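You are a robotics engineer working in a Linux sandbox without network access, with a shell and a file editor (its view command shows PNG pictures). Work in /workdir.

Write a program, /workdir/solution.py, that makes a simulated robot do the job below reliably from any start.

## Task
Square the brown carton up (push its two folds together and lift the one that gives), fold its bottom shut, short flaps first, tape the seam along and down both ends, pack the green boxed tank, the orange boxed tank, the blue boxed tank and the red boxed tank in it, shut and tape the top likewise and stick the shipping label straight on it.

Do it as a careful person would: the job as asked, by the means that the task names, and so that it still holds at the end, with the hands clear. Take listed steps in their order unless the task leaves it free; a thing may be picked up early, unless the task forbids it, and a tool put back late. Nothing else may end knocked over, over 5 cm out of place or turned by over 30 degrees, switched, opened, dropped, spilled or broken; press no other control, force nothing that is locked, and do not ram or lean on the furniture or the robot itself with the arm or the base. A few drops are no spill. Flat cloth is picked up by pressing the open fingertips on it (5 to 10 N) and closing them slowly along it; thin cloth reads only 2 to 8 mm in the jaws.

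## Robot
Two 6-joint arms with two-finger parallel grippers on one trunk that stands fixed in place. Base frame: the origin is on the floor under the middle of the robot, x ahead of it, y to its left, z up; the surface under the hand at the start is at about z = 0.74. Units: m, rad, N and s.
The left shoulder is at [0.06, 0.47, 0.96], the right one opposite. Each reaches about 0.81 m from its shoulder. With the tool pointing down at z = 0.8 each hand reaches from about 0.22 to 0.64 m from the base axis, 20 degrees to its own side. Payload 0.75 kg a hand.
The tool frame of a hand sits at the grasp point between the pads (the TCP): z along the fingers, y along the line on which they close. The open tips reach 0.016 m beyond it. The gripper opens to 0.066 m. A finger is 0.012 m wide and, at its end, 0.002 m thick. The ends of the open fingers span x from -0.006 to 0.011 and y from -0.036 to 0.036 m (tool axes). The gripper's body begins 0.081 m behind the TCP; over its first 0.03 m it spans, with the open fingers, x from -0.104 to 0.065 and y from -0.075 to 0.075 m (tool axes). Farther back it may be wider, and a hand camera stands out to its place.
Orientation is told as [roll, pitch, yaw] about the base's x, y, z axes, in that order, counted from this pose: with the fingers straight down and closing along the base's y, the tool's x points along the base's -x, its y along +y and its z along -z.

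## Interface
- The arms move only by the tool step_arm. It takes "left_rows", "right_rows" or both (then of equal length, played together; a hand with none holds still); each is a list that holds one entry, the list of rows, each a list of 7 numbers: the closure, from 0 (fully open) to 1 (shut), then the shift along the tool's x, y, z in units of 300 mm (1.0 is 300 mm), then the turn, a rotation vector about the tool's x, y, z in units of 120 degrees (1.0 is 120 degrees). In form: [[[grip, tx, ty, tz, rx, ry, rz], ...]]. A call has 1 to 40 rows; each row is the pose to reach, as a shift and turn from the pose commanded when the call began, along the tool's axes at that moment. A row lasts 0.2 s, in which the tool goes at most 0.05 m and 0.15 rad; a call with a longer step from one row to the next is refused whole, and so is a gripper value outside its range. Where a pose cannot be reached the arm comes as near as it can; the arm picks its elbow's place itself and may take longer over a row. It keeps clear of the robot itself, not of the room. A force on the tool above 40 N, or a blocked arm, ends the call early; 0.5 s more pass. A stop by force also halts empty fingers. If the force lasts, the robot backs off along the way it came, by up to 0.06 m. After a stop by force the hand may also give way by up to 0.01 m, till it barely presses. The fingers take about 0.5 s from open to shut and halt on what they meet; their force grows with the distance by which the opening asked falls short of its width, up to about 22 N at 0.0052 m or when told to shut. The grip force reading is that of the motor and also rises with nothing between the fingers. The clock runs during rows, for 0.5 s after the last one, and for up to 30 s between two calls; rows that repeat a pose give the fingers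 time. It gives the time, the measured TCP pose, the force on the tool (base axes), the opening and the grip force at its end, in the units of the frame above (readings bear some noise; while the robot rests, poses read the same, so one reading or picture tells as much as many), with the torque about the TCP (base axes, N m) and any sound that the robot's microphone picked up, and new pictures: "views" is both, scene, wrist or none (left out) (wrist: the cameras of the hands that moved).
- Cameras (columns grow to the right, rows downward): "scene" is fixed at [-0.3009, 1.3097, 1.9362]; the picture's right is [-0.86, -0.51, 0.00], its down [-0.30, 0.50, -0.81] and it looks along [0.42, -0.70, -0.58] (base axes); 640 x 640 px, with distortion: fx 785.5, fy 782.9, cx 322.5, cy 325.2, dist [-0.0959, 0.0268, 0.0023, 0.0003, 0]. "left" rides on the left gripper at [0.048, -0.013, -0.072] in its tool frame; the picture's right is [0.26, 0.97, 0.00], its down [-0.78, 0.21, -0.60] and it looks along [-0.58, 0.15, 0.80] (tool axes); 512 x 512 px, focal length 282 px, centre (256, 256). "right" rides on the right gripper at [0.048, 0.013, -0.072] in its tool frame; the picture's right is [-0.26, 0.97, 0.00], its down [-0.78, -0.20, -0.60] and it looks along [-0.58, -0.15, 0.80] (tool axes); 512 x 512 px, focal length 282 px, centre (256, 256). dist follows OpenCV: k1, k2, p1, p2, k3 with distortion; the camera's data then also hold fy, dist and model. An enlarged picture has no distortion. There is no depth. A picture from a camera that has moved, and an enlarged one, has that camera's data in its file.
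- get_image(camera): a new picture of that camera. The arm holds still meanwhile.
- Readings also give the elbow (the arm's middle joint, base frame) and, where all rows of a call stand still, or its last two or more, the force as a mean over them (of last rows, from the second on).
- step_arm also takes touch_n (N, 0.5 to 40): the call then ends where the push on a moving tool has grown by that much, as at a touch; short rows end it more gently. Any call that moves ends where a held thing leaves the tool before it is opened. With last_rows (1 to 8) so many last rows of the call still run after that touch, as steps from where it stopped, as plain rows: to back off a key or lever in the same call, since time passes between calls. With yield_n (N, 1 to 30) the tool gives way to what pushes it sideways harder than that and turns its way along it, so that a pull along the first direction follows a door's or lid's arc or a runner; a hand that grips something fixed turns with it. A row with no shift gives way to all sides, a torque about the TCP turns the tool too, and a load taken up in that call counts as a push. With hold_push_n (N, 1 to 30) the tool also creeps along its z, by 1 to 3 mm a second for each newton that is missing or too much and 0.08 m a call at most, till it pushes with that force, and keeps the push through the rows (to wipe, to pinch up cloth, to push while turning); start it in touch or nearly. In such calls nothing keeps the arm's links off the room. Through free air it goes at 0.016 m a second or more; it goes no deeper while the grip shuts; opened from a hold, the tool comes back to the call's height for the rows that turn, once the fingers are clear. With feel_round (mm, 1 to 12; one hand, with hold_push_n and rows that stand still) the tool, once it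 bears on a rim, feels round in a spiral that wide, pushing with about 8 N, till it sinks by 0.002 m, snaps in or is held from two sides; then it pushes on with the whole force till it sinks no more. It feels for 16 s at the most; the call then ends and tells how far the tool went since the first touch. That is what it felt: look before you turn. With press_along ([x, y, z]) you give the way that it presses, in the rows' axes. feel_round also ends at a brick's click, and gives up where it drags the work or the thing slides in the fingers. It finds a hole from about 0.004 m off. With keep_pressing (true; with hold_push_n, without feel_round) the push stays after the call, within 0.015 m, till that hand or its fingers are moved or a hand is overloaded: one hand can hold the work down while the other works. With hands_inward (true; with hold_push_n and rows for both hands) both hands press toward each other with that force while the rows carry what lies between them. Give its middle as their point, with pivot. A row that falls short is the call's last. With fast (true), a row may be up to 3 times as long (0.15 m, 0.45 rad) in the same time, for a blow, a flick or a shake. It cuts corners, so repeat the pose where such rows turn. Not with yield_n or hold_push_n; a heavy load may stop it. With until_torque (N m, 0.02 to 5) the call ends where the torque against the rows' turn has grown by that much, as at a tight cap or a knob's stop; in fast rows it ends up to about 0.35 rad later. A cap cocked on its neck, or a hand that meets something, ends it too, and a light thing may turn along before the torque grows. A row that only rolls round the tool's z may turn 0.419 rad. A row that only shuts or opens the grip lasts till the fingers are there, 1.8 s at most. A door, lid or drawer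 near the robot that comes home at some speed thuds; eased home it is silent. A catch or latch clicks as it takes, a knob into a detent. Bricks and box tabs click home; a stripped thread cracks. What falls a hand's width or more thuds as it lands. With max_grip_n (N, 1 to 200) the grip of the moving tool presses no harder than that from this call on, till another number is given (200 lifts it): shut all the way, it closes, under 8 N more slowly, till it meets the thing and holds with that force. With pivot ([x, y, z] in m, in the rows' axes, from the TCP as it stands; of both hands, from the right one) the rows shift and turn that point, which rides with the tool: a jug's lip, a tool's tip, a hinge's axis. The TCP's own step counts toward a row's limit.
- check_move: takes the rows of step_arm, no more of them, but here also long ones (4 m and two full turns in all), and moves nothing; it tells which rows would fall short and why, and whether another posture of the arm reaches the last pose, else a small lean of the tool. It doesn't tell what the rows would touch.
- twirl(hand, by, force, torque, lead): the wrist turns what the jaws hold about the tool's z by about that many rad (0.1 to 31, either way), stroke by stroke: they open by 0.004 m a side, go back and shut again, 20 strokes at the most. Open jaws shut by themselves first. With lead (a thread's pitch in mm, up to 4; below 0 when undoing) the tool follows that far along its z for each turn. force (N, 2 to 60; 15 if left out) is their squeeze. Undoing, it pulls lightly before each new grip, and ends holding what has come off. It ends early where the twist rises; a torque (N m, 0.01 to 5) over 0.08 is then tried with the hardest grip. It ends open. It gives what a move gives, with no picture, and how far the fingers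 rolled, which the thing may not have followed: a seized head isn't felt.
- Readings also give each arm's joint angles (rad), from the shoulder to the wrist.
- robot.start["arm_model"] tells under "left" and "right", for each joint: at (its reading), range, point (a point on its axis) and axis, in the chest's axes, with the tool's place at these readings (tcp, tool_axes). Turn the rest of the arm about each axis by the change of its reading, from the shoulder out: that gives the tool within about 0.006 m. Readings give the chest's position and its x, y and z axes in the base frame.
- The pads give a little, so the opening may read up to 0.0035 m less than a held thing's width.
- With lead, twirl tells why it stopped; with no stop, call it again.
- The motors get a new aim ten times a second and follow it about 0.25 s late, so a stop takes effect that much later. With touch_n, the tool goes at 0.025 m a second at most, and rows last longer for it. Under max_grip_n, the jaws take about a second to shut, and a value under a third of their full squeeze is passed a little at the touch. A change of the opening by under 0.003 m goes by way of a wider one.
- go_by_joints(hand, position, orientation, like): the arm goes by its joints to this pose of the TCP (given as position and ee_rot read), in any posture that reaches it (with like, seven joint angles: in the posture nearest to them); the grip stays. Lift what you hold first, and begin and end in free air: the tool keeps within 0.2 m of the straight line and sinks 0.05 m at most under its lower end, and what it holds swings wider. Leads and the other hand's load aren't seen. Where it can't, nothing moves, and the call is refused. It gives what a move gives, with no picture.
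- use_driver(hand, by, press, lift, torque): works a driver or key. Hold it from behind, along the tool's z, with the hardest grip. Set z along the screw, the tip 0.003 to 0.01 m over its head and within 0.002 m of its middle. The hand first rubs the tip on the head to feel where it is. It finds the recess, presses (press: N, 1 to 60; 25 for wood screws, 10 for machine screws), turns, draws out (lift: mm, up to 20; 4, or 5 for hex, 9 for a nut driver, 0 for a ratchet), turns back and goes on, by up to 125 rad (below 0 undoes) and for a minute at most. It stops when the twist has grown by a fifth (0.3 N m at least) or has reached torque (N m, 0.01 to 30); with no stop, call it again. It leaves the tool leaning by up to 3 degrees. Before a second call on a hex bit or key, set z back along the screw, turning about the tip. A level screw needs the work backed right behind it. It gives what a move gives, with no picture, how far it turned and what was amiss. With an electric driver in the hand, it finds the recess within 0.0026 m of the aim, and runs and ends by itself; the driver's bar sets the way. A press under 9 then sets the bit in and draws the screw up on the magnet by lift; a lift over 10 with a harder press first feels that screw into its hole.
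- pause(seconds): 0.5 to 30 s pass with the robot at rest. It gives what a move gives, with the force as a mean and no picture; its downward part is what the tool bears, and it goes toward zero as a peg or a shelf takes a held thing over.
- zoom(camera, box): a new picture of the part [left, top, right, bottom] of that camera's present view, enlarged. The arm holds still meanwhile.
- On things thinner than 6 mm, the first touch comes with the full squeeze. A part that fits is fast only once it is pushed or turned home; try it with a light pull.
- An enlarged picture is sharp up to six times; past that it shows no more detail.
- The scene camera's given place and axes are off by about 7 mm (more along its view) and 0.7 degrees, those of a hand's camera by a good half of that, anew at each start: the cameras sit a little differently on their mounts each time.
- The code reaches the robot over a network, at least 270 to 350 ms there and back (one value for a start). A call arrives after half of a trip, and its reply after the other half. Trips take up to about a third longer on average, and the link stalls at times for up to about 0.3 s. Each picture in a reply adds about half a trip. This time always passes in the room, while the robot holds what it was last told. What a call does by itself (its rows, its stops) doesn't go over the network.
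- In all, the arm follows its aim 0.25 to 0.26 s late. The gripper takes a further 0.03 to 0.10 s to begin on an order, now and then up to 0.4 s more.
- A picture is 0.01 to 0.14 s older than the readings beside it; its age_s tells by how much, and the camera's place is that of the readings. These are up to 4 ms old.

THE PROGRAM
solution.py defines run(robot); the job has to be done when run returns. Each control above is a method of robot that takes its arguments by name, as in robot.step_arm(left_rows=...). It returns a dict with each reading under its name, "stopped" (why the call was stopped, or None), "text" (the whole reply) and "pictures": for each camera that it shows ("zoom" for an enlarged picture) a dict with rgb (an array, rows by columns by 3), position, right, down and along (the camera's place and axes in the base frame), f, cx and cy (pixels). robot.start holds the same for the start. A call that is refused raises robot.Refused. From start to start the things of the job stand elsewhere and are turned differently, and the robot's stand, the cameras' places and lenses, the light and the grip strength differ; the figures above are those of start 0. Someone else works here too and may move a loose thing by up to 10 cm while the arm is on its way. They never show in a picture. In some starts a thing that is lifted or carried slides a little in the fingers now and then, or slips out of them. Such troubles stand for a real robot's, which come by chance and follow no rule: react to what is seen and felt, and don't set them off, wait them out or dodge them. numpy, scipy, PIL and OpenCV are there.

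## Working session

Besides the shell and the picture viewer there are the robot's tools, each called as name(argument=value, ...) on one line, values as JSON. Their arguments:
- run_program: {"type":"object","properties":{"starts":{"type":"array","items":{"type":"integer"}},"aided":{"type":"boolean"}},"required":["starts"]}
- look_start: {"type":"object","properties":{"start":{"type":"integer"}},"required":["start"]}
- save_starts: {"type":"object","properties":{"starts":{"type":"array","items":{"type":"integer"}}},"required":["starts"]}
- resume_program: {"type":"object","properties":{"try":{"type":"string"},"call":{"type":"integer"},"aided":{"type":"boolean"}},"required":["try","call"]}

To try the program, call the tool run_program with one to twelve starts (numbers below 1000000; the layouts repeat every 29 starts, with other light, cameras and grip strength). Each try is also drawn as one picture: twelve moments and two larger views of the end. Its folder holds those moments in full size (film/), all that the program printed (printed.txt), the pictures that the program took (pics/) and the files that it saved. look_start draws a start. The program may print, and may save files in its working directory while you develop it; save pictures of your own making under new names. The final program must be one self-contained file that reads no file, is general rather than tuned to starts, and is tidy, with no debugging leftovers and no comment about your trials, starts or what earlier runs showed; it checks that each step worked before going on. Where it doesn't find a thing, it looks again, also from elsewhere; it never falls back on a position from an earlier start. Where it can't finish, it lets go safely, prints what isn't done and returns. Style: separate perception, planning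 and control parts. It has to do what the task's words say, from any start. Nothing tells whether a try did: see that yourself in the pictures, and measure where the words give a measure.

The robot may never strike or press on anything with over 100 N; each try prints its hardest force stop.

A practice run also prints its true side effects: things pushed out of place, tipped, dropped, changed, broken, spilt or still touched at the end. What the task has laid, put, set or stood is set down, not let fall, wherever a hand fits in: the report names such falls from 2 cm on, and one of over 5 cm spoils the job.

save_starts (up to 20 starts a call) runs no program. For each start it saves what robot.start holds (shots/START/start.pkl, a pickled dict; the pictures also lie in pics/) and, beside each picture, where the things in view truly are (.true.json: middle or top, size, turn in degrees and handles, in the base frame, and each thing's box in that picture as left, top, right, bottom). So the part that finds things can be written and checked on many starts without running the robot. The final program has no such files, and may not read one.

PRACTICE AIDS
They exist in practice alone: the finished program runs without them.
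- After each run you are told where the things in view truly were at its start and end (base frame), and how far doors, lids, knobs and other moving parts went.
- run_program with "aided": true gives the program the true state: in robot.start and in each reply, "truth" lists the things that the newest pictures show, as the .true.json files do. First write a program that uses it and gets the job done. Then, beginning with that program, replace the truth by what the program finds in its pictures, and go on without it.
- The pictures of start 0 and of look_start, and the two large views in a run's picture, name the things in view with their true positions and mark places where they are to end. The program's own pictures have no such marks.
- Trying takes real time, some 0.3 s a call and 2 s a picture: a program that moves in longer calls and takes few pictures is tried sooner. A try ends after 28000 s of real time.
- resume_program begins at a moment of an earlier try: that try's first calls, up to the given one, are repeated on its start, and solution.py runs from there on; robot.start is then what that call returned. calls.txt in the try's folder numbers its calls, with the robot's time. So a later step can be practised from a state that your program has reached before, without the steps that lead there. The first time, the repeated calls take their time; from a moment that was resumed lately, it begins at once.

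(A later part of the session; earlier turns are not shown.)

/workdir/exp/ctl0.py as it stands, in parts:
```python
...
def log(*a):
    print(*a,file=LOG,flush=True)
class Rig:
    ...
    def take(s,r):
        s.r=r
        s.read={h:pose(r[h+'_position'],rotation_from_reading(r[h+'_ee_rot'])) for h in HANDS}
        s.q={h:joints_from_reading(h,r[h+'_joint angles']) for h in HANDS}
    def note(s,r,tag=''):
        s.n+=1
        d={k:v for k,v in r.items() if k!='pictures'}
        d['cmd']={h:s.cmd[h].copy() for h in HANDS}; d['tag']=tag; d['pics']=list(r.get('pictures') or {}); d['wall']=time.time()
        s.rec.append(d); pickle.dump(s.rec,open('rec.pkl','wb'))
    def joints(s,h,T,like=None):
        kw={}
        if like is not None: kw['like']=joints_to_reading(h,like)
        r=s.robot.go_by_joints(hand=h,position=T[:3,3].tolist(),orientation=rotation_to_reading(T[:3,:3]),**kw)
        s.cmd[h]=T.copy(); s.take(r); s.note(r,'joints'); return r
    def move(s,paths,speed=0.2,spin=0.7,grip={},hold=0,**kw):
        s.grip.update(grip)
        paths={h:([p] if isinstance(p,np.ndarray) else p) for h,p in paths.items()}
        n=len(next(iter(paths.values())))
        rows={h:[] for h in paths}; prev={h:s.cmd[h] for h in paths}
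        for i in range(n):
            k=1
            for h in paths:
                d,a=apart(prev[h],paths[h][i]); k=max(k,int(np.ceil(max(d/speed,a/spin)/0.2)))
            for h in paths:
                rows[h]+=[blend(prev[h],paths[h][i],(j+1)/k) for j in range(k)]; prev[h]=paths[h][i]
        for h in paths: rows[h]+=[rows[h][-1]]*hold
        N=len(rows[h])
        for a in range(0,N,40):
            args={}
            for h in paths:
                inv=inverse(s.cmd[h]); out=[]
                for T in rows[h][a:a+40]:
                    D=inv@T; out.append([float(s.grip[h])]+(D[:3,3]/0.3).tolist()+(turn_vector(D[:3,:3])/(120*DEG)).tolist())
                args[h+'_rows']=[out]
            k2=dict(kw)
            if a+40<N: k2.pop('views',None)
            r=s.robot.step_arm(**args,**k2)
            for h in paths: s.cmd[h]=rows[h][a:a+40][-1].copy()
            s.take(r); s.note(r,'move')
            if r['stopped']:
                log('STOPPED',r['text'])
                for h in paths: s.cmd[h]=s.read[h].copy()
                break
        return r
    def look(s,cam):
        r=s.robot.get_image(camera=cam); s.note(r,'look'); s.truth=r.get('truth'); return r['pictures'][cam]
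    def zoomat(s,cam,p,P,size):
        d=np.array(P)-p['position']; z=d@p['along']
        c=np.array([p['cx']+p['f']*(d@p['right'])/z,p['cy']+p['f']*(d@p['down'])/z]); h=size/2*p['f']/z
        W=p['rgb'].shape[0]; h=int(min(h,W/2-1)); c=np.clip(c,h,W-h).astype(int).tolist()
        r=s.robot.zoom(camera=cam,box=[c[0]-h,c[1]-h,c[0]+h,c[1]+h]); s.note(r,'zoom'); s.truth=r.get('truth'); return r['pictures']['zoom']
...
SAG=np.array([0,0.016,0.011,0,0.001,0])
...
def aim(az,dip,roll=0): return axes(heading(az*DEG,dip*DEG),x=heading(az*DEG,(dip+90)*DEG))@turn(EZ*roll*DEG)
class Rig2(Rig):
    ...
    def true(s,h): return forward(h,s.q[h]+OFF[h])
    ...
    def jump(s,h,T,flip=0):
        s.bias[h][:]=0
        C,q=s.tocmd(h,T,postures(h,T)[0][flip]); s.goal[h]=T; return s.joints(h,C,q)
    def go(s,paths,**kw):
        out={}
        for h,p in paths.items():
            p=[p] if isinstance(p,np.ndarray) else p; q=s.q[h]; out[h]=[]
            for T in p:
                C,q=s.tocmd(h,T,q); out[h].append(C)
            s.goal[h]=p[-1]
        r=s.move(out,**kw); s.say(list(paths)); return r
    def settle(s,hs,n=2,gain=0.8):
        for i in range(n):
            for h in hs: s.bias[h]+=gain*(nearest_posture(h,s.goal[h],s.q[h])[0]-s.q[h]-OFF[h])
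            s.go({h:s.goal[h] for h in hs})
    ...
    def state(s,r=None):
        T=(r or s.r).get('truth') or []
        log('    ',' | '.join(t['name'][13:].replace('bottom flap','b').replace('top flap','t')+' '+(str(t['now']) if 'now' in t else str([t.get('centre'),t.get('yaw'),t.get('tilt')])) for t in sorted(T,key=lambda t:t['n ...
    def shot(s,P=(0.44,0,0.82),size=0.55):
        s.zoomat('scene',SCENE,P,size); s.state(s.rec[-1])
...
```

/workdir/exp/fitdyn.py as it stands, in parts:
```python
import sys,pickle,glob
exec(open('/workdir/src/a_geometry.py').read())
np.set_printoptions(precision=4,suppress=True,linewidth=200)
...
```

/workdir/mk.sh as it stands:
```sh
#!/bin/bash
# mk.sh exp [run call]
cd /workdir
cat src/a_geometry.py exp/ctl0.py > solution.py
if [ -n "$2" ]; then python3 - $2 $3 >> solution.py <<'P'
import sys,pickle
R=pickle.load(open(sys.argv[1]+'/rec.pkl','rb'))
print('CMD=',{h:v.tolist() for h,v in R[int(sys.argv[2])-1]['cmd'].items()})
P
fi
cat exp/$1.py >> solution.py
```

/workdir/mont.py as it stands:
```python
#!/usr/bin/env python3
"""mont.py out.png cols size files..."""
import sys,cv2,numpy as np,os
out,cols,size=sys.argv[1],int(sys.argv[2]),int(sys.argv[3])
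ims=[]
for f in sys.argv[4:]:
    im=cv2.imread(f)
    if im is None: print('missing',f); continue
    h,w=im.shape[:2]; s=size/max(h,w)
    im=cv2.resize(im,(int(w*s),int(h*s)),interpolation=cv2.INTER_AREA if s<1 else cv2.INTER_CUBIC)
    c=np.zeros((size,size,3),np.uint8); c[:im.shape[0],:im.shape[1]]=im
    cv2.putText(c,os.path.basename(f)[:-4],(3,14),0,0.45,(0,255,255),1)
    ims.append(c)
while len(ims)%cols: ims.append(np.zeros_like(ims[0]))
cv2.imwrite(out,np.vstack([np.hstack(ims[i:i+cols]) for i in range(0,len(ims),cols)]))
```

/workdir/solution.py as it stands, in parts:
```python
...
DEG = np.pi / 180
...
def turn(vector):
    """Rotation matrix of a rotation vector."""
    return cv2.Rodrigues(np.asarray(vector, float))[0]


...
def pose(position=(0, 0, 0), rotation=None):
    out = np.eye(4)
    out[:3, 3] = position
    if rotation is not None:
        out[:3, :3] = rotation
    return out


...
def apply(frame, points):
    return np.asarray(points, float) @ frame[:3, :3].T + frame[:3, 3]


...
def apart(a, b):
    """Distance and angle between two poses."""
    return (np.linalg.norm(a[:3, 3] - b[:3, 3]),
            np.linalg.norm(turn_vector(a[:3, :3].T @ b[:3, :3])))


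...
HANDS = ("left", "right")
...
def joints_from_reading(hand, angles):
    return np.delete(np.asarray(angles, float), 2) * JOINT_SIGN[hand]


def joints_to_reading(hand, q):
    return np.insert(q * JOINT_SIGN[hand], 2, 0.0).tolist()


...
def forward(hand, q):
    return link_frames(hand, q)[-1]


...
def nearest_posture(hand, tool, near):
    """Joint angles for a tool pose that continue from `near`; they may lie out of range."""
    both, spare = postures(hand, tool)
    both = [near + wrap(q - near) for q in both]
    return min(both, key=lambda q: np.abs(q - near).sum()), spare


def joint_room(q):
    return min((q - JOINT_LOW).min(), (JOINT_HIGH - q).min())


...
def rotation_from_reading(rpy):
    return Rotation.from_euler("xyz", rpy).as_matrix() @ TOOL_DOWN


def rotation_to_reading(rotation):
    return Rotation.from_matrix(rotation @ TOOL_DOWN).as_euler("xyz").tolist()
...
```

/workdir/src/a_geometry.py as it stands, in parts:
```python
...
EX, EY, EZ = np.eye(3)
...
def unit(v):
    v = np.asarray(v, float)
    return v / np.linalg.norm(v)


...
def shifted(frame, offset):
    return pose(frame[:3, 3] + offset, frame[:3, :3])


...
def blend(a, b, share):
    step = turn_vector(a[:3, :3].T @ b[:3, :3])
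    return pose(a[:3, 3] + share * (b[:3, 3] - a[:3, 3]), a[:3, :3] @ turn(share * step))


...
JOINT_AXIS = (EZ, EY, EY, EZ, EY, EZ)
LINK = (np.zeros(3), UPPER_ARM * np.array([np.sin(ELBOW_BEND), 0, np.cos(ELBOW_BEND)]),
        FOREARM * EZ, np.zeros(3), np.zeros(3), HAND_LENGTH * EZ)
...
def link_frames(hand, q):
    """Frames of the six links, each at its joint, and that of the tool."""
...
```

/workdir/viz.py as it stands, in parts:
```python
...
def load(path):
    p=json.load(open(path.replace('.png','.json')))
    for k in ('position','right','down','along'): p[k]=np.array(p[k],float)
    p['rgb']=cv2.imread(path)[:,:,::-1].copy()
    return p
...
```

View /tmp/m.png

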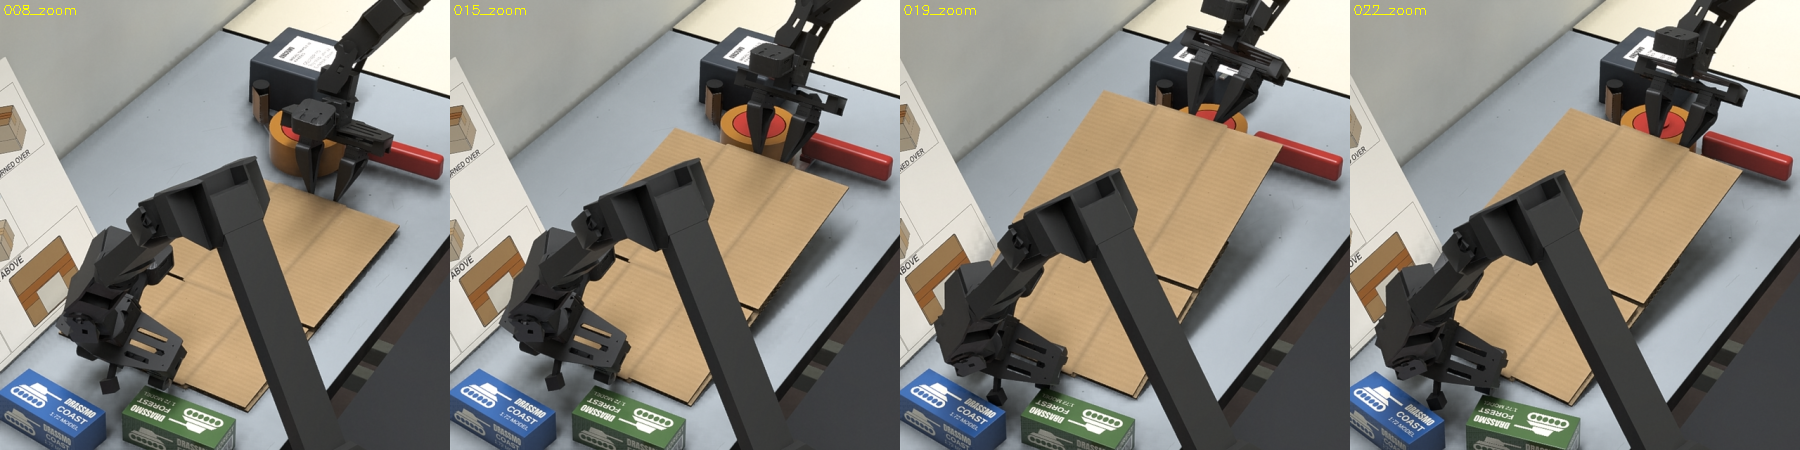

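```bash
cd /workdir; python3 - <<'E'
s=open('exp/ctl0.py').read()
s=s.replace("log('STOPPED',r['text'])","log('STOPPED',r['stopped'])")
s+='''
def at_pt(P,R,pt): return pose(np.asarray(P)-R@np.asarray(pt),R)
'''
open('exp/ctl0.py','w').write(s)
E
cat > exp/sq2.py <<'E'
def run(robot):
    g=Rig2(robot)
    R={'left':aim(-90,72,90),'right':aim(90,72,-90)}
    pt={h:np.array([0.003,0.033*np.sign(-R[h][2,1]),0.016]) for h in HANDS}
    P={'left':np.array([0.415,0.203,0.741]),'right':np.array([0.415,-0.223,0.741])}
    sg={'left':-1,'right':1}
    def T(h,d=0,z=0): return at_pt(P[h]+[0,sg[h]*d,z],R[h],pt[h])
    def pts(): log('   pts',[np.round(apply(g.true(h),pt[h])*1000,1) for h in HANDS])
    for h in HANDS: g.jump(h,T(h,0,0.08))
    g.go({h:T(h,0,0.015) for h in HANDS})
    g.settle(HANDS,2)
    for z in (0.006,0.003,0,-0.003):
        g.go({h:T(h,0,z) for h in HANDS}); pts()
    z0={h:apply(g.true(h),pt[h])[2] for h in HANDS}
    P['left'][2]=z0['left']+0.0027; P['right'][2]=z0['right']+0.0083
    g.go({h:T(h) for h in HANDS}); g.settle(HANDS,3); pts()
    for d in (0.008,0.014,0.02,0.026,0.032):
        g.go({h:T(h,d) for h in HANDS}); g.state(); pts()
        if d==0.014:
            for h in HANDS:
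                p=g.look(h); g.zoomat(h,p,apply(g.read[h],pt[h]),0.06)
        if g.r['stopped']: break
    for z in (0.005,0.012,0.025):
        g.go({'right':T('right',d,z)}); g.state(); pts()
    g.shot()
E
./mk.sh sq2; cat > dry.py <<'E'
"""kinematic dry run of solution.py"""
import sys,pickle,os,numpy as np
os.makedirs('/tmp/dry',exist_ok=True); os.chdir('/tmp/dry')
S={}; exec(compile(open('/workdir/solution.py').read(),'solution.py','exec'),S); globals().update({k:v for k,v in S.items() if not k.startswith('__')})
class Robot:
    class Refused(Exception): pass
    def __init__(s):
        s.start=pickle.load(open('/workdir/shots/0/start.pkl','rb')); s.t=0
        import json; s.start['truth']=json.load(open('/workdir/shots/0/pics/000_scene.true.json'))['things']
        if len(sys.argv)>2: s.start.update(pickle.load(open('/workdir/'+sys.argv[1]+'/rec.pkl','rb'))[int(sys.argv[2])-1])
        s.q={h:joints_from_reading(h,s.start[h+'_joint angles']) for h in HANDS}; s.c={h:forward(h,s.q[h]) for h in HANDS}
        if 'CMD' in S: s.c={h:np.array(CMD[h]) for h in HANDS}
    def rep(s):
        r=dict(s.start); r['time']=round(s.t,1); r['pictures']=dict(r['pictures'],zoom=r['pictures']['scene'])
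        for h in HANDS:
            q=s.q[h]+SAG; T=forward(h,q); r[h+'_position']=T[:3,3].tolist(); r[h+'_ee_rot']=rotation_to_reading(T[:3,:3]); r[h+'_joint angles']=joints_to_reading(h,q)
        return r
    def set(s,h,T,near,jump=9):
        q,sp=nearest_posture(h,T,near)
        if sp<0 or joint_room(q)<0 or np.abs(q-s.q[h]).max()>jump: print('BAD t',round(s.t,1),h,q.round(2),round(sp,3),np.abs(q-s.q[h]).max().round(2))
        s.q[h]=q; s.c[h]=T
    def go_by_joints(s,hand,position,orientation,like=None):
        s.set(hand,pose(position,rotation_from_reading(orientation)),s.q[hand] if like is None else joints_from_reading(hand,like)); s.t+=2.5; return s.rep()
    def step_arm(s,**k):
        for h in HANDS:
            if h+'_rows' in k:
                c=s.c[h]; rows=k[h+'_rows'][0]
                for r in rows:
                    T=c@pose(np.array(r[1:4])*.3,turn(np.array(r[4:])*120*DEG)); d,a=apart(T,s.c[h])
                    if d>0.05 or a>0.15: raise s.Refused('step')
                    s.set(h,T,s.q[h],0.5)
        s.t+=0.8+0.2*len(rows); return s.rep()
    def get_image(s,**k): return s.rep()
    zoom=pause=get_image
r=Robot(); run(r); print('dry ok',r.t)
E
python3 dry.py
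```

```text
dry ok 24.2
```

run_program(starts=[0], aided=true)

```text
start 0: the program ran to its end; ended at 29 s after 26 calls; force stops 0; side effects: order carton left is still touched; picture: runs/010_start0/film.png
truly, at the start (base frame, m): brown carton middle [0.44, 0.07, 0.742], turned -90.0 degrees; boxed tank middle [0.35, 0.275, 0.761], turned 3.0 degrees; brown carton inside top [0.395, 0.07, 0.823], turned -90.0 degrees; boxed tank middle [0.32, 0.394, 0.761], turned 75.0 degrees; boxed tank middle [0.482, 0.33, 0.761], turned 173.0 degrees; boxed tank middle [0.459, 0.461, 0.761], turned 29.0 degrees; shipping label middle [0.555, -0.45, 0.815], turned -90.0 degrees; brown carton back bottom flap middle [0.349, -0.09, 0.751], turned to 0.0 degrees (shut 90.0, open 0.0); brown carton front bottom flap middle [0.349, 0.07, 0.742], turned to 0.0 degrees (shut 90.0, open 0.0); brown carton left bottom flap middle [0.353, 0.115, 0.748], turned to 0.0 degrees (shut 90.0, open 0.0); brown carton back wall middle [0.44, -0.09, 0.751], turned to 178.0 degrees (shut 90.0, open 0.0); brown carton left wall middle [0.44, 0.115, 0.748], turned to 2.0 degrees (shut 90.0, open 0.0); brown carton back top flap middle [0.531, -0.09, 0.751], turned to 0.0 degrees (shut 90.0, open 0.0); brown carton front top flap middle [0.531, 0.07, 0.742], turned to 0.0 degrees (shut 90.0, open 0.0); brown carton left top flap middle [0.527, 0.115, 0.748], turned to 0.0 degrees (shut 90.0, open 0.0); spray mask middle [0.375, 0.62, 0.754], turned -89.0 degrees
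truly, at the end (base frame, m): brown carton middle [0.442, 0.047, 0.743], turned -90.0 degrees; boxed tank middle [0.35, 0.275, 0.761], turned 3.0 degrees; brown carton inside top [0.397, 0.045, 0.825], turned -90.0 degrees; boxed tank middle [0.32, 0.394, 0.761], turned 75.0 degrees; boxed tank middle [0.482, 0.33, 0.761], turned 173.0 degrees; boxed tank middle [0.459, 0.461, 0.761], turned 29.0 degrees; shipping label middle [0.555, -0.45, 0.815], turned -90.0 degrees; brown carton left wall middle [0.442, 0.092, 0.751], turned to 2.0 degrees (shut 90.0, open 0.0); brown carton back wall middle [0.443, -0.113, 0.751], turned to 178.0 degrees (shut 90.0, open 0.0); brown carton left bottom flap middle [0.354, 0.091, 0.751], turned to 0.0 degrees (shut 90.0, open 0.0); brown carton back bottom flap middle [0.352, -0.114, 0.751], turned to 0.0 degrees (shut 90.0, open 0.0); brown carton front bottom flap middle [0.351, 0.046, 0.743], turned to 0.0 degrees (shut 90.0, open 0.0); brown carton left top flap middle [0.529, 0.092, 0.751], turned to 0.0 degrees (shut 90.0, open 0.0); brown carton back top flap middle [0.534, -0.113, 0.751], turned to 0.0 degrees (shut 90.0, open 0.0); brown carton front top flap middle [0.533, 0.047, 0.743], turned to -0.0 degrees (shut 90.0, open 0.0); red tape gun middle [0.459, -0.316, 0.769], turned 2.0 degrees
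truly, parts that move: brown carton back bottom flap turns from 90 (shut) to 0 (open) degrees: 0 at the start, 0 to 0 on the way, 0 at the end; brown carton front bottom flap turns from 90 (shut) to 0 (open) degrees: 0 at the start, 0 to 0 on the way, 0 at the end; brown carton left bottom flap turns from 90 (shut) to 0 (open) degrees: 0 at the start, 0 to 0 on the way, 0 at the end; brown carton back wall turns from 90 (shut) to 0 (open) degrees: 178 at the start, 178 to 178 on the way, 178 at the end; brown carton left wall turns from 90 (shut) to 0 (open) degrees: 2 at the start, 2 to 2 on the way, 2 at the end; brown carton back top flap turns from 90 (shut) to 0 (open) degrees: 0 at the start, 0 to 0 on the way, 0 at the end; brown carton front top flap turns from 90 (shut) to 0 (open) degrees: 0 at the start, 0 to 0 on the way, -0 at the end; brown carton left top flap turns from 90 (shut) to 0 (open) degrees: 0 at the start, 0 to 0 on the way, 0 at the end
```

```bash
cd /workdir; D=$(ls -d runs/* | tail -1); cat $D/log.txt | cut -c1-250 | sed 's/| back b.*left wall/ wall/'; ./mont.py /tmp/m.png 3 450 $D/pics/*zoom.png
```

```text
3 t 8.6 l tip [420 171 772] err [ 5.1 -0.7  5.9] F [1.0, -0.7, 1.9] w 0.0659 r tip [ 419 -189  774] err [3.7 2.9 7.6] F [1.6, 1.3, 1.3] w 0.0659 
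4 t 9.6 l tip [417 172 767] err [1.6 0.1 1. ] F [0.8, 0.2, 1.7] w 0.0659 r tip [ 416 -190  767] err [1.2 1.1 0.8] F [0.1, 0.2, 2.2] w 0.0659 
5 t 10.6 l tip [415 170 767] err [ 0.3 -1.2  0.5] F [0.7, 0.4, 0.7] w 0.0659 r tip [ 416 -191  767] err [0.5 0.9 0.4] F [0.9, -0.1, 1.5] w 0.0659 
6 t 11.7 l tip [415 170 757] err [-0.3 -1.   0.3] F [1.6, -0.3, 1.5] w 0.0659 r tip [ 414 -192  757] err [-1.1  0.1 -0.4] F [1.1, 0.5, 1.3] w 0.0659 
   pts [array([414.6, 201.8, 747.1]), array([ 413.8, -222.9,  746.5])]
7 t 12.7 l tip [415 170 755] err [-0.2 -1.   0.3] F [0.2, -0.6, 1.5] w 0.0659 r tip [ 414 -191  754] err [-1.   0.2 -0.2] F [0.1, 0.1, 1.3] w 0.0659 
   pts [array([414.7, 201.8, 744.1]), array([ 413.9, -222.8,  743.7])]
8 t 13.7 l tip [415 170 754] err [-0.4 -1.   2.9] F [-2.8, 3.2, 9.0] w 0.0659 r tip [ 414 -193  752] err [-1.3 -1.   0.6] F [-3.5, -2.0, 8.0] w 0.0659 
   pts [array([414.6, 201.8, 743.7]), array([ 413.5, -224. ,  741.5])]
9 t 14.7 l tip [415 170 754] err [-0.2 -1.1  6. ] F [-4.3, 4.4, 15.1] w 0.0659 r tip [ 413 -193  751] err [-1.7 -0.9  2.8] F [-5.3, -3.9, 13.4] w 0.0659 
   pts [array([414.8, 201.6, 743.8]), array([ 413.1, -223.9,  740.7])]
10 t 15.7 l tip [414 171 754] err [-0.5 -0.7 -2.3] F [1.3, -1.7, 3.2] w 0.0654 r tip [ 413 -194  752] err [-2.3 -2.1 -7.6] F [0.2, 0.0, -0.5] w 0.0654 
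11 t 16.7 l tip [415 171 754] err [-0.4 -0.2 -2.7] F [1.2, -1.9, -1.6] w 0.0654 r tip [ 412 -195  753] err [-3.2 -3.1 -6.3] F [2.2, 0.9, -2.2] w 0.0659 
12 t 17.7 l tip [414 172 754] err [-0.8  0.7 -3. ] F [1.5, -1.4, -0.5] w 0.0658 r tip [ 413 -194  756] err [-1.4 -2.7 -2.9] F [0.9, -0.3, -3.2] w 0.0659 
13 t 18.7 l tip [414 173 753] err [-1.4  1.5 -3.2] F [4.0, -2.6, -3.2] w 0.0659 r tip [ 413 -193  759] err [-1.4 -1.3 -0.5] F [-0.7, -1.2, -3.1] w 0.0659 
   pts [array([413.5, 204.8, 743.5]), array([ 413.2, -224.4,  748.6])]
14 t 19.7 l tip [410 168 755] err [-5.1  4.1 -1.4] F [-1.9, 1.8, -1.3] w 0.0659 r tip [ 416 -184  764] err [ 1.4 -0.   4.2] F [-0.9, -0.6, -0.8] w 0.0659 
      [[0.44, 0.071, 0.742], -90.0, 0]  wall 2.0
   pts [array([409.5, 199.4, 745.4]), array([ 416.5, -214.9,  753.2])]
15 t 20.7 l tip [411 164 757] err [-3.8  6.5  0.4] F [-4.3, 2.3, 0.8] w 0.0659 r tip [ 417 -179  765] err [ 1.8 -1.6  5.7] F [-2.2, -2.5, -0.4] w 0.0659 
      [[0.441, 0.068, 0.742], -90.0, 0]  wall 2.0
   pts [array([411. , 195.7, 747.1]), array([ 417. , -210.5,  754.7])]
20 t 23.6 l tip [413 155 760] err [-2.4  3.8  3.8] F [-4.5, 4.2, 1.6] w 0.0659 r tip [ 418 -170  769] err [2.5 1.  9.4] F [-4.9, -3.3, 0.4] w 0.0659 
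      [[0.441, 0.059, 0.743], -90.0, 1]  wall 2.0
   pts [array([412.6, 186.9, 750.3]), array([ 417.7, -201.7,  758.1])]
21 t 24.7 l tip [412 149 760] err [-3.1  3.4  3.8] F [-4.5, 4.2, 1.0] w 0.0659 r tip [ 419 -164  769] err [3.7 1.1 9.5] F [-3.8, -3.0, 1.3] w 0.0659 
      [[0.441, 0.054, 0.743], -90.0, 1]  wall 2.0
   pts [array([411.9, 180.5, 750.3]), array([ 419. , -195.5,  758.2])]
22 t 25.7 l tip [412 143 761] err [-3.2  3.1  3.9] F [-4.6, 4.5, 0.6] w 0.0659 r tip [ 417 -157  769] err [2.1 2.2 9.6] F [-3.3, -3.4, 1.0] w 0.0659 
      [[0.442, 0.047, 0.743], -90.0, 1]  wall 2.0
   pts [array([411.9, 174.2, 750.5]), array([ 417.4, -188.5,  758.4])]
23 t 26.7 r tip [ 416 -158  768] err [0.5 1.2 4.2] F [-2.3, -1.7, -1.7] w 0.0659 
      [[0.442, 0.047, 0.743], -90.0, 1]  wall 2.0
   pts [array([411.8, 174.2, 750.5]), array([ 415.6, -189.7,  758.1])]
24 t 27.7 r tip [ 415 -159  771] err [-0.2  0.6 -0. ] F [1.2, 0.7, -3.0] w 0.0659 
      [[0.442, 0.047, 0.743], -90.0, 1]  wall 2.0
   pts [array([412.5, 173.7, 750.9]), array([ 414.9, -190.4,  761. ])]
25 t 28.7 r tip [ 414 -160  782] err [-1.4 -0.1 -2. ] F [0.6, -0.4, -3.6] w 0.0659 
      [[0.442, 0.047, 0.743], -90.0, 1]  wall 2.0
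   pts [array([412.5, 173.7, 750.9]), array([ 413.5, -191.2,  772. ])]
      [[0.442, 0.047, 0.743], -90.0, 1]  wall 2.0
```

View /tmp/m.png

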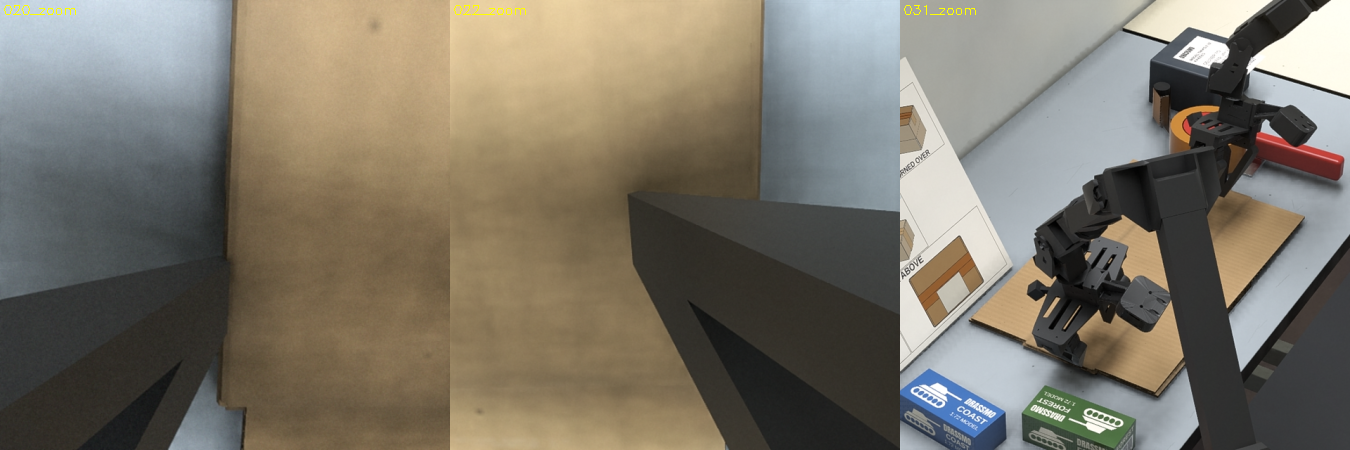

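```bash
cd /workdir; cat > exp/fitdyn.py <<'E'
import sys,pickle,glob
exec(open('/workdir/src/a_geometry.py').read())
np.set_printoptions(precision=4,suppress=True,linewidth=200)
def jac(h,q):
    F=link_frames(h,q); ax=np.array([F[j][:3,:3]@JOINT_AXIS[j] for j in range(6)]); P=np.array([F[j][:3,3] for j in range(6)])
    return np.vstack([np.cross(ax,F[-1][:3,3]-P).T,ax.T]),F,ax
for run in sys.argv[1:]:
 for h in HANDS:
  rows=[]; last=None
  for r in pickle.load(open(run+'/rec.pkl','rb')):
    if r['tag'] not in('move','joints'): continue
    if last is not None and np.allclose(last,r['cmd'][h]): continue
    prev=last; last=r['cmd'][h]
    if prev is None or r['tag']!='move': continue
    q=joints_from_reading(h,r[h+'_joint angles']); J,F,ax=jac(h,q)
    qc=nearest_posture(h,last,q)[0]; dq=q-qc
    v=qc-nearest_posture(h,blend(prev,last,0.9),q)[0]
    feats=[(1,unit(LINK[1])),(2,EZ),(4,EZ),(5,EX)]
    G=np.array([[np.cross(F[l][:3,:3]@e,-EZ)@ax[j] if j<=l else 0 for l,e in feats] for j in range(6)])
    rows.append((dq,np.sign(v),G,v))
  dq,sg,G,v=[np.array([r[i] for r in rows]) for i in range(4)]
  for j in range(6):
    A=np.c_[sg[:,j],G[:,j]]; x=np.linalg.lstsq(A,dq[:,j],rcond=1e-6)[0]
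    print(h,j,'fr',x[0].round(4),'sag',x[1:],'res',(dq[:,j]-A@x).std().round(4),'sd',dq[:,j].std().round(4), np.round(1000*(dq[:,j]-A@x)).astype(int)[:40] if j<3 else '')
E
python3 exp/fitdyn.py runs/006_start0
```

```text
left 0 fr -0.003 sag [0. 0. 0. 0.] res 0.0028 sd 0.0042 [-4  1  5 -1 -1  2  4 -1 -1 -4 -2 -2  3  1  2  0 -3  3 -4 -6  2 -5  0 -1]
left 1 fr -0.0086 sag [ 0.0214  0.0068  0.0098 -0.    ] res 0.0058 sd 0.0092 [ 0 -1  2 12 -2 -3 -7 -5 -3 11  0 -5 -5 -4  3 -1  5 -6 -3 -1 -2 -2 -1 17]
left 2 fr -0.0076 sag [ 0.      0.0036  0.0218 -0.0022] res 0.004 sd 0.0075 [-4 -1  0  3  1  3  7 -2  2 -6  2  4 -4  0 -7 -4 -2  7  0  1 -5  0  7 -4]
left 3 fr -0.0005 sag [-0.      0.      0.0151 -0.0023] res 0.0033 sd 0.0045 
left 4 fr -0.0 sag [-0.      0.      0.0011 -0.0008] res 0.004 sd 0.0039 
left 5 fr -0.0033 sag [0.     0.     0.     0.0012] res 0.0041 sd 0.0053 
right 0 fr -0.0025 sag [0. 0. 0. 0.] res 0.002 sd 0.0032 [ 1  5 -1  0 -1  1  4 -1  2 -1 -2 -2  2  1  2  2  2  2 -1  3  1 -1  2  2]
right 1 fr -0.011 sag [ 0.0299 -0.0011  0.0173 -0.0008] res 0.0038 sd 0.0098 [-5 -1  4  2  1  0  0 -8  8 -4 -2  1  1 -4  1 -3  4  2  4 -4 -4 -3  6  4]
right 2 fr -0.006 sag [ 0.      0.0139 -0.0123  0.001 ] res 0.0045 sd 0.0093 [ 8 -3 -4 -1 -1  2  3 13 -5  1  5  4  0 -7 -1  2 -2  1 -5 -1  1 -1 -5 -5]
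right 3 fr -0.001 sag [0.     0.     0.0123 0.0001] res 0.004 sd 0.0056 
right 4 fr -0.0005 sag [-0.      0.      0.0038 -0.0015] res 0.0035 sd 0.0038 
right 5 fr -0.0044 sag [ 0.     0.     0.    -0.003] res 0.006 sd 0.0075 
```

```bash
cd /workdir; cat > exp/dyn.py <<'E'
def run(robot):
    g=Rig2(robot)
    A={'left':pose([0.40,0.14,0.83],aim(-60,55,0)),'right':pose([0.42,-0.12,0.83],aim(45,70,0))}
    for h in HANDS: g.joints(h,A[h])
    def mv(d,**k):
        r=g.move({h:shifted(A[h],np.array(d)/1000) for h in HANDS},**k)
        log(d,*[f"| {np.round((g.read[h]-g.cmd[h])[:3,3]*1000,1)} {np.round(1000*(g.q[h]-nearest_posture(h,g.cmd[h],g.q[h])[0])).astype(int)}" for h in HANDS])
    for i in range(3): mv([0,0,0])
    for z in (4,8,12,16,20,16,12,8,4,0): mv([0,0,z])
    for i in range(3):
        mv([0,0,50],speed=0.1); mv([0,0,0],speed=0.1)
    mv([0,0,0],hold=8)
    for i in range(2):
        mv([50,0,0],speed=0.1); mv([0,0,0],speed=0.1)
    mv([0,0,50],speed=0.025); mv([0,0,0],speed=0.025)
    mv([0,0,-40],speed=0.1)
    h='right'
    r=g.move({h:shifted(A[h],[0,0,-0.08])},touch_n=4,speed=0.025); log(r['text']); log({k:v for k,v in r.items() if k not in('text','truth') and 'left' not in k and 'chest' not in k})
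    r=g.move({h:g.cmd[h]},hold=4,hold_push_n=8); log(r['right_position'],r['right_ft_force'],r['text'].split('\n')[-1],r['time'])
    r=g.move({h:g.cmd[h]},hold=1); log(r['right_position'],r['right_ft_force'],r['text'].split('\n')[-1])
    r=g.move({h:shifted(g.cmd[h],[0,0.03,0])},speed=0.03,hold_push_n=4); log(r['right_position'],r['right_ft_force'],r['text'].split('\n')[-1]); g.state()
E
./mk.sh dyn; python3 dry.py
```

```text
dry ok 49.19999999999998
```

run_program(starts=[0], aided=true)

```text
start 0: the program ran to its end; ended at 50 s after 33 calls; force stops 0; side effects: order carton back is still touched; picture: runs/011_start0/film.png
truly, at the start (base frame, m): brown carton middle [0.44, 0.07, 0.742], turned -90.0 degrees; boxed tank middle [0.35, 0.275, 0.761], turned 3.0 degrees; brown carton inside top [0.395, 0.07, 0.823], turned -90.0 degrees; boxed tank middle [0.32, 0.394, 0.761], turned 75.0 degrees; boxed tank middle [0.482, 0.33, 0.761], turned 173.0 degrees; boxed tank middle [0.459, 0.461, 0.761], turned 29.0 degrees; shipping label middle [0.555, -0.45, 0.815], turned -90.0 degrees; brown carton back bottom flap middle [0.349, -0.09, 0.751], turned to 0.0 degrees (shut 90.0, open 0.0); brown carton front bottom flap middle [0.349, 0.07, 0.742], turned to 0.0 degrees (shut 90.0, open 0.0); brown carton left bottom flap middle [0.353, 0.115, 0.748], turned to 0.0 degrees (shut 90.0, open 0.0); brown carton back wall middle [0.44, -0.09, 0.751], turned to 178.0 degrees (shut 90.0, open 0.0); brown carton left wall middle [0.44, 0.115, 0.748], turned to 2.0 degrees (shut 90.0, open 0.0); brown carton back top flap middle [0.531, -0.09, 0.751], turned to 0.0 degrees (shut 90.0, open 0.0); brown carton front top flap middle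 [0.531, 0.07, 0.742], turned to 0.0 degrees (shut 90.0, open 0.0); brown carton left top flap middle [0.527, 0.115, 0.748], turned to 0.0 degrees (shut 90.0, open 0.0); spray mask middle [0.375, 0.62, 0.754], turned -89.0 degrees
truly, at the end (base frame, m): brown carton middle [0.453, 0.09, 0.746], turned -92.0 degrees; boxed tank middle [0.35, 0.275, 0.761], turned 3.0 degrees; brown carton inside top [0.408, 0.089, 0.828], turned -92.0 degrees; boxed tank middle [0.32, 0.394, 0.761], turned 75.0 degrees; boxed tank middle [0.482, 0.33, 0.761], turned 173.0 degrees; boxed tank middle [0.459, 0.461, 0.761], turned 29.0 degrees; shipping label middle [0.555, -0.45, 0.815], turned -90.0 degrees; brown carton back wall middle [0.446, -0.07, 0.75], turned to 178.0 degrees (shut 90.0, open 0.0); brown carton left bottom flap middle [0.367, 0.138, 0.754], turned to 0.0 degrees (shut 90.0, open 0.0); brown carton left wall middle [0.455, 0.135, 0.754], turned to 2.0 degrees (shut 90.0, open 0.0); brown carton front bottom flap middle [0.362, 0.094, 0.746], turned to -0.0 degrees (shut 90.0, open 0.0); brown carton back bottom flap middle [0.355, -0.066, 0.75], turned to 0.0 degrees (shut 90.0, open 0.0); brown carton back top flap middle [0.537, -0.074, 0.75], turned to 0.0 degrees (shut 90.0, open 0.0); brown carton left top flap middle [0.542, 0.131, 0.754], turned to 0.0 degrees (shut 90.0, open 0.0); brown carton front top flap middle [0.544, 0.086, 0.746], turned to -0.0 degrees (shut 90.0, open 0.0); red tape gun middle [0.459, -0.316, 0.769], turned 2.0 degrees
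truly, parts that move: brown carton back bottom flap turns from 90 (shut) to 0 (open) degrees: 0 at the start, 0 to 0 on the way, 0 at the end; brown carton front bottom flap turns from 90 (shut) to 0 (open) degrees: 0 at the start, 0 to 0 on the way, -0 at the end; brown carton left bottom flap turns from 90 (shut) to 0 (open) degrees: 0 at the start, 0 to 0 on the way, 0 at the end; brown carton back wall turns from 90 (shut) to 0 (open) degrees: 178 at the start, 178 to 178 on the way, 178 at the end; brown carton left wall turns from 90 (shut) to 0 (open) degrees: 2 at the start, 2 to 2 on the way, 2 at the end; brown carton back top flap turns from 90 (shut) to 0 (open) degrees: 0 at the start, 0 to 0 on the way, 0 at the end; brown carton front top flap turns from 90 (shut) to 0 (open) degrees: 0 at the start, 0 to 0 on the way, -0 at the end; brown carton left top flap turns from 90 (shut) to 0 (open) degrees: 0 at the start, 0 to 0 on the way, 0 at the end
```

```bash
cd /workdir; D=$(ls -d runs/* | tail -1); cat $D/log.txt | cut -c1-750 | grep -v '^left\|^chest\|^right'| sed 's/  */ /g'
```

```text
[0, 0, 0] | [ 0.4 1.9 -4.2] [ 6 9 -1 9 5 -11] | [ -4.4 -3.5 -16.2] [ 2 32 0 -7 5 8]
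[0, 0, 0] | [ 0.2 1.9 -4.4] [ 6 9 -1 9 5 -11] | [ -4.5 -3.6 -16.2] [ 2 32 1 -7 5 8]
[0, 0, 0] | [-0.2 2.3 -4.4] [ 6 9 -1 9 5 -11] | [ -4.3 -3.4 -16.2] [ 2 32 1 -7 5 8]
[0, 0, 4] | [-0.8 3.3 -9.1] [ 6 19 0 -2 2 7] | [ -4.7 -3.8 -17.4] [ 2 33 3 -8 1 8]
[0, 0, 8] | [ -2.4 4.7 -14.3] [ 4 29 4 -1 0 4] | [ -4.9 -4.3 -18.1] [ 2 31 6 -8 0 7]
[0, 0, 12] | [ -3.1 4.9 -15.1] [ 4 29 6 -5 1 11] | [ -5.9 -5. -18.8] [ 2 32 9 -7 2 7]
[0, 0, 16] | [ -4. 5.2 -16. ] [ 4 30 8 -3 3 9] | [ -7. -6.3 -20.9] [ 2 34 12 -8 4 6]
[0, 0, 20] | [ -4.5 5.8 -16.3] [ 4 28 11 1 2 4] | [ -7.4 -6.3 -20.3] [ 2 32 14 -7 3 6]
[0, 0, 16] | [ -3.3 4.4 -11.1] [ 4 18 8 2 5 -2] | [ -6.1 -5.3 -15.6] [ 2 24 11 -8 7 6]
[0, 0, 12] | [-2.1 3.6 -6.1] [ 4 8 6 8 6 -8] | [ -4.3 -3.9 -10.6] [ 2 17 8 -8 8 7]
[0, 0, 8] | [-1.2 3. -4.5] [ 4 6 4 7 5 -9] | [-3.3 -2.1 -6.2] [ 2 9 5 -7 7 6]
[0, 0, 4] | [-0.9 2.5 -4.1] [ 4 5 2 12 7 -12] | [-2.2 -1. -4.8] [ 2 9 2 -5 4 7]
[0, 0, 0] | [-1. 2.2 -3.3] [ 4 5 1 20 7 -20] | [-1.9 -1.1 -4.6] [ 2 9 0 -5 7 7]
[0, 0, 50] | [ -6.2 6.5 -18.5] [ 4 27 18 -2 2 6] | [ -7. -5.6 -21.3] [ 2 30 18 -4 1 1]
[0, 0, 0] | [-1. 1.9 -2.6] [ 4 4 1 15 7 -11] | [-2.1 -1.2 -4.9] [ 2 8 1 -3 5 3]
[0, 0, 50] | [ -6.4 6.5 -18.7] [ 3 27 20 -4 0 6] | [ -7.6 -6. -20.4] [ 2 29 20 -4 1 1]
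[0, 0, 0] | [-1. 2. -2.3] [ 4 2 2 18 5 -16] | [-2.7 -1.8 -2.9] [ 2 2 5 -5 7 5]
[0, 0, 50] | [ -6. 5.8 -19.9] [ 3 33 16 -7 0 13] | [ -7.8 -6.4 -21.9] [ 2 30 24 -4 -3 1]
[0, 0, 0] | [-0.5 1.6 -3.6] [ 3 7 1 8 4 -6] | [-3. -2.3 -4.1] [ 2 2 8 -5 4 5]
[0, 0, 0] | [-1.2 1.7 -4.6] [ 3 7 1 1 4 -2] | [-3.4 -2.5 -4.9] [ 2 4 8 -5 4 5]
[50, 0, 0] | [ -8.1 4.3 -10.2] [-1 6 23 -7 -1 13] | [ -7.9 -2.5 -10.3] [ 8 7 21 -8 -2 12]
[0, 0, 0] | [ -1. 2.5 -14.5] [ 4 35 -8 9 5 -9] | [ -2.5 -3.5 -16. ] [-1 34 -6 -1 7 0]
[50, 0, 0] | [-7.1 3.2 -9.7] [-3 9 16 0 2 6] | [-6.8 -4.9 -9.6] [ 3 3 22 -5 0 5]
[0, 0, 0] | [ -1.6 3.2 -12.9] [ 6 28 -5 16 7 -16] | [ -1.9 -4.4 -16.8] [-3 36 -4 0 7 -6]
[0, 0, 50] | [ -5.4 6.3 -17.9] [ 4 27 14 3 7 4] | [ -5.8 -7.3 -20.5] [-1 30 18 -2 2 -1]
[0, 0, 0] | [-0.3 1.8 -2.7] [ 6 5 -1 11 7 -9] | [-0.7 -2.6 -4.1] [-1 8 1 -5 5 3]
[0, 0, -40] | [-0.3 2.3 -2.6] [ 6 4 2 22 5 -17] | [-0.9 -2.3 -2.8] [-1 4 0 -7 9 5]
STOPPED stopped in row 6 (right hand): the force on the tool changed by as much as was asked; the commanded pose now lies on the row's line, as far along as the tool got
time: 44.8
stopped in row 6 (right hand): the force on the tool changed by as much as was asked; the commanded pose now lies on the row's line, as far along as the tool got
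{'stopped': "stopped in row 6 (right hand): the force on the tool changed by as much as was asked; the commanded pose now lies on the row's line, as far along as the tool got", 'time': 44.8, 'right_position': [0.4194, -0.1213, 0.7694], 'right_ee_rot': [0.001, -0.341, 0.786], 'right_ft_force': [-0.5, -0.1, 1.4], 'right_wrist_torque': [-0.03, -0.16, -0.01], 'right_width': 0.0659, 'right_grasp_force': 0.1, 'right_joint angles': [0.768, 0.618, 0.0, 1.738, 0.016, 0.445, -0.033], 'right_elbow': [0.22, -0.3158, 1.1699], "right joints allow a turn about the tool's z of": [2.967, -2.967], 'stopped in row 6 (right hand)': "the force on the tool changed by as much as was asked; the commanded pose now lies on the row's line, as far along as the tool go
[0.4231, -0.1183, 0.769] [-6.8, -6.2, 10.4] chest axes: [[1.0, 0.0, 0.0002], [0.0, 1.0, 0.0], [-0.0002, 0.0, 1.0]] 46.9
[0.4235, -0.1179, 0.7691] [-4.0, -4.8, 10.0] chest axes: [[1.0, 0.0, 0.0002], [0.0, 1.0, 0.0], [-0.0002, 0.0, 1.0]]
[0.4236, -0.0959, 0.7698] [-3.5, -5.1, 4.5] chest axes: [[1.0, 0.0, 0.0], [0.0, 1.0, 0.0], [0.0, 0.0, 1.0]]
 [[0.453, 0.09, 0.746], -92.0, 2] | back b 0.0 | back t 0.0 | back wall 178.0 | front b -0.0 | front t -0.0 | left b 0.0 | left t 0.0 | left wall 2.0
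```

```bash
cd /workdir; python3 - <<'E'
import sys; sys.argv=['x']
exec(open('exp/fitdyn.py').read())
for run,pairs in (('009',[(5,6),(6,10),(5,10),(5,12)]),('010',[(7,9),(9,13)])):
    R=pickle.load(open(f'runs/{run}_start0/rec.pkl','rb'))
    for h in HANDS:
        for a,b in pairs:
            o=[]
            for r in (R[a-1],R[b-1]):
                q=joints_from_reading(h,r[h+'_joint angles']); J,F,ax=jac(h,q)
                o.append((q-nearest_posture(h,r['cmd'][h],q)[0],J.T@np.r_[r[h+'_ft_force'],r[h+'_wrist_torque']]))
            dq=o[1][0]-o[0][0]; dt=o[1][1]-o[0][1]
            print(run,h[0],a,b,np.round(dq*1000).astype(int),dt.round(1),np.round(dt/dq).astype(int))
E
```

```text
009 l 5 6 [  3 -19   5   0  13   1] [ 0.9 -4.8  0.2  0.1  1.  -0. ] [ 310  258   52 2434   73   -3]
009 l 6 10 [41 -8 14 10  6 -4] [ 2.  -1.2  3.   0.9  1.4 -0.1] [ 50 150 215  81 229  21]
009 l 5 10 [ 44 -26  19  10  19  -3] [ 3.  -5.9  3.3  1.   2.3 -0.1] [ 68 226 175  91 121  30]
009 l 5 12 [ 44 -20   1  25   6  -8] [ 4.2 -4.7 -0.7  0.7  0.4  0.2] [  96  233 -992   27   74  -21]
009 r 5 6 [ 5 -7  1  2  1 -5] [ 1.6 -2.6 -0.3  0.1  0.7 -0.2] [ 314  357 -448   43  647   35]
009 r 6 10 [-40  -4  12 -13  13  -4] [-3.1 -0.2  3.4 -1.   1.3  0.1] [ 78  43 281  75 104 -17]
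009 r 5 10 [-35 -11  13 -11  14  -8] [-1.5 -2.8  3.1 -0.9  2.  -0.1] [ 44 249 244  81 146  12]
009 r 5 12 [-45  27  -6 -41   4  17] [-4.5  1.6  0.2 -1.3 -1.4 -0.2] [  99   60  -43   31 -369  -14]
010 l 7 9 [  1 -13   0   4  13  -2] [ 0.6 -4.6 -0.3  0.1  1.  -0.2] [  599   346 -1049    17    80   120]
010 l 9 13 [ -5  35  -3  15 -15 -16] [-0.1  5.8 -0.5 -0.  -1.9  0.2] [ 31 165 168  -1 123 -13]
010 r 7 9 [-2 -8  0 -6 13  9] [ 0.  -3.8  0.2 -0.1  1.1  0.1] [-13 498 819  13  86   7]
010 r 9 13 [-5 35  5 -4 -4  1] [-0.3  5.9  1.3 -0.2 -1.  -0.1] [  54  171  238   51  241 -113]
```

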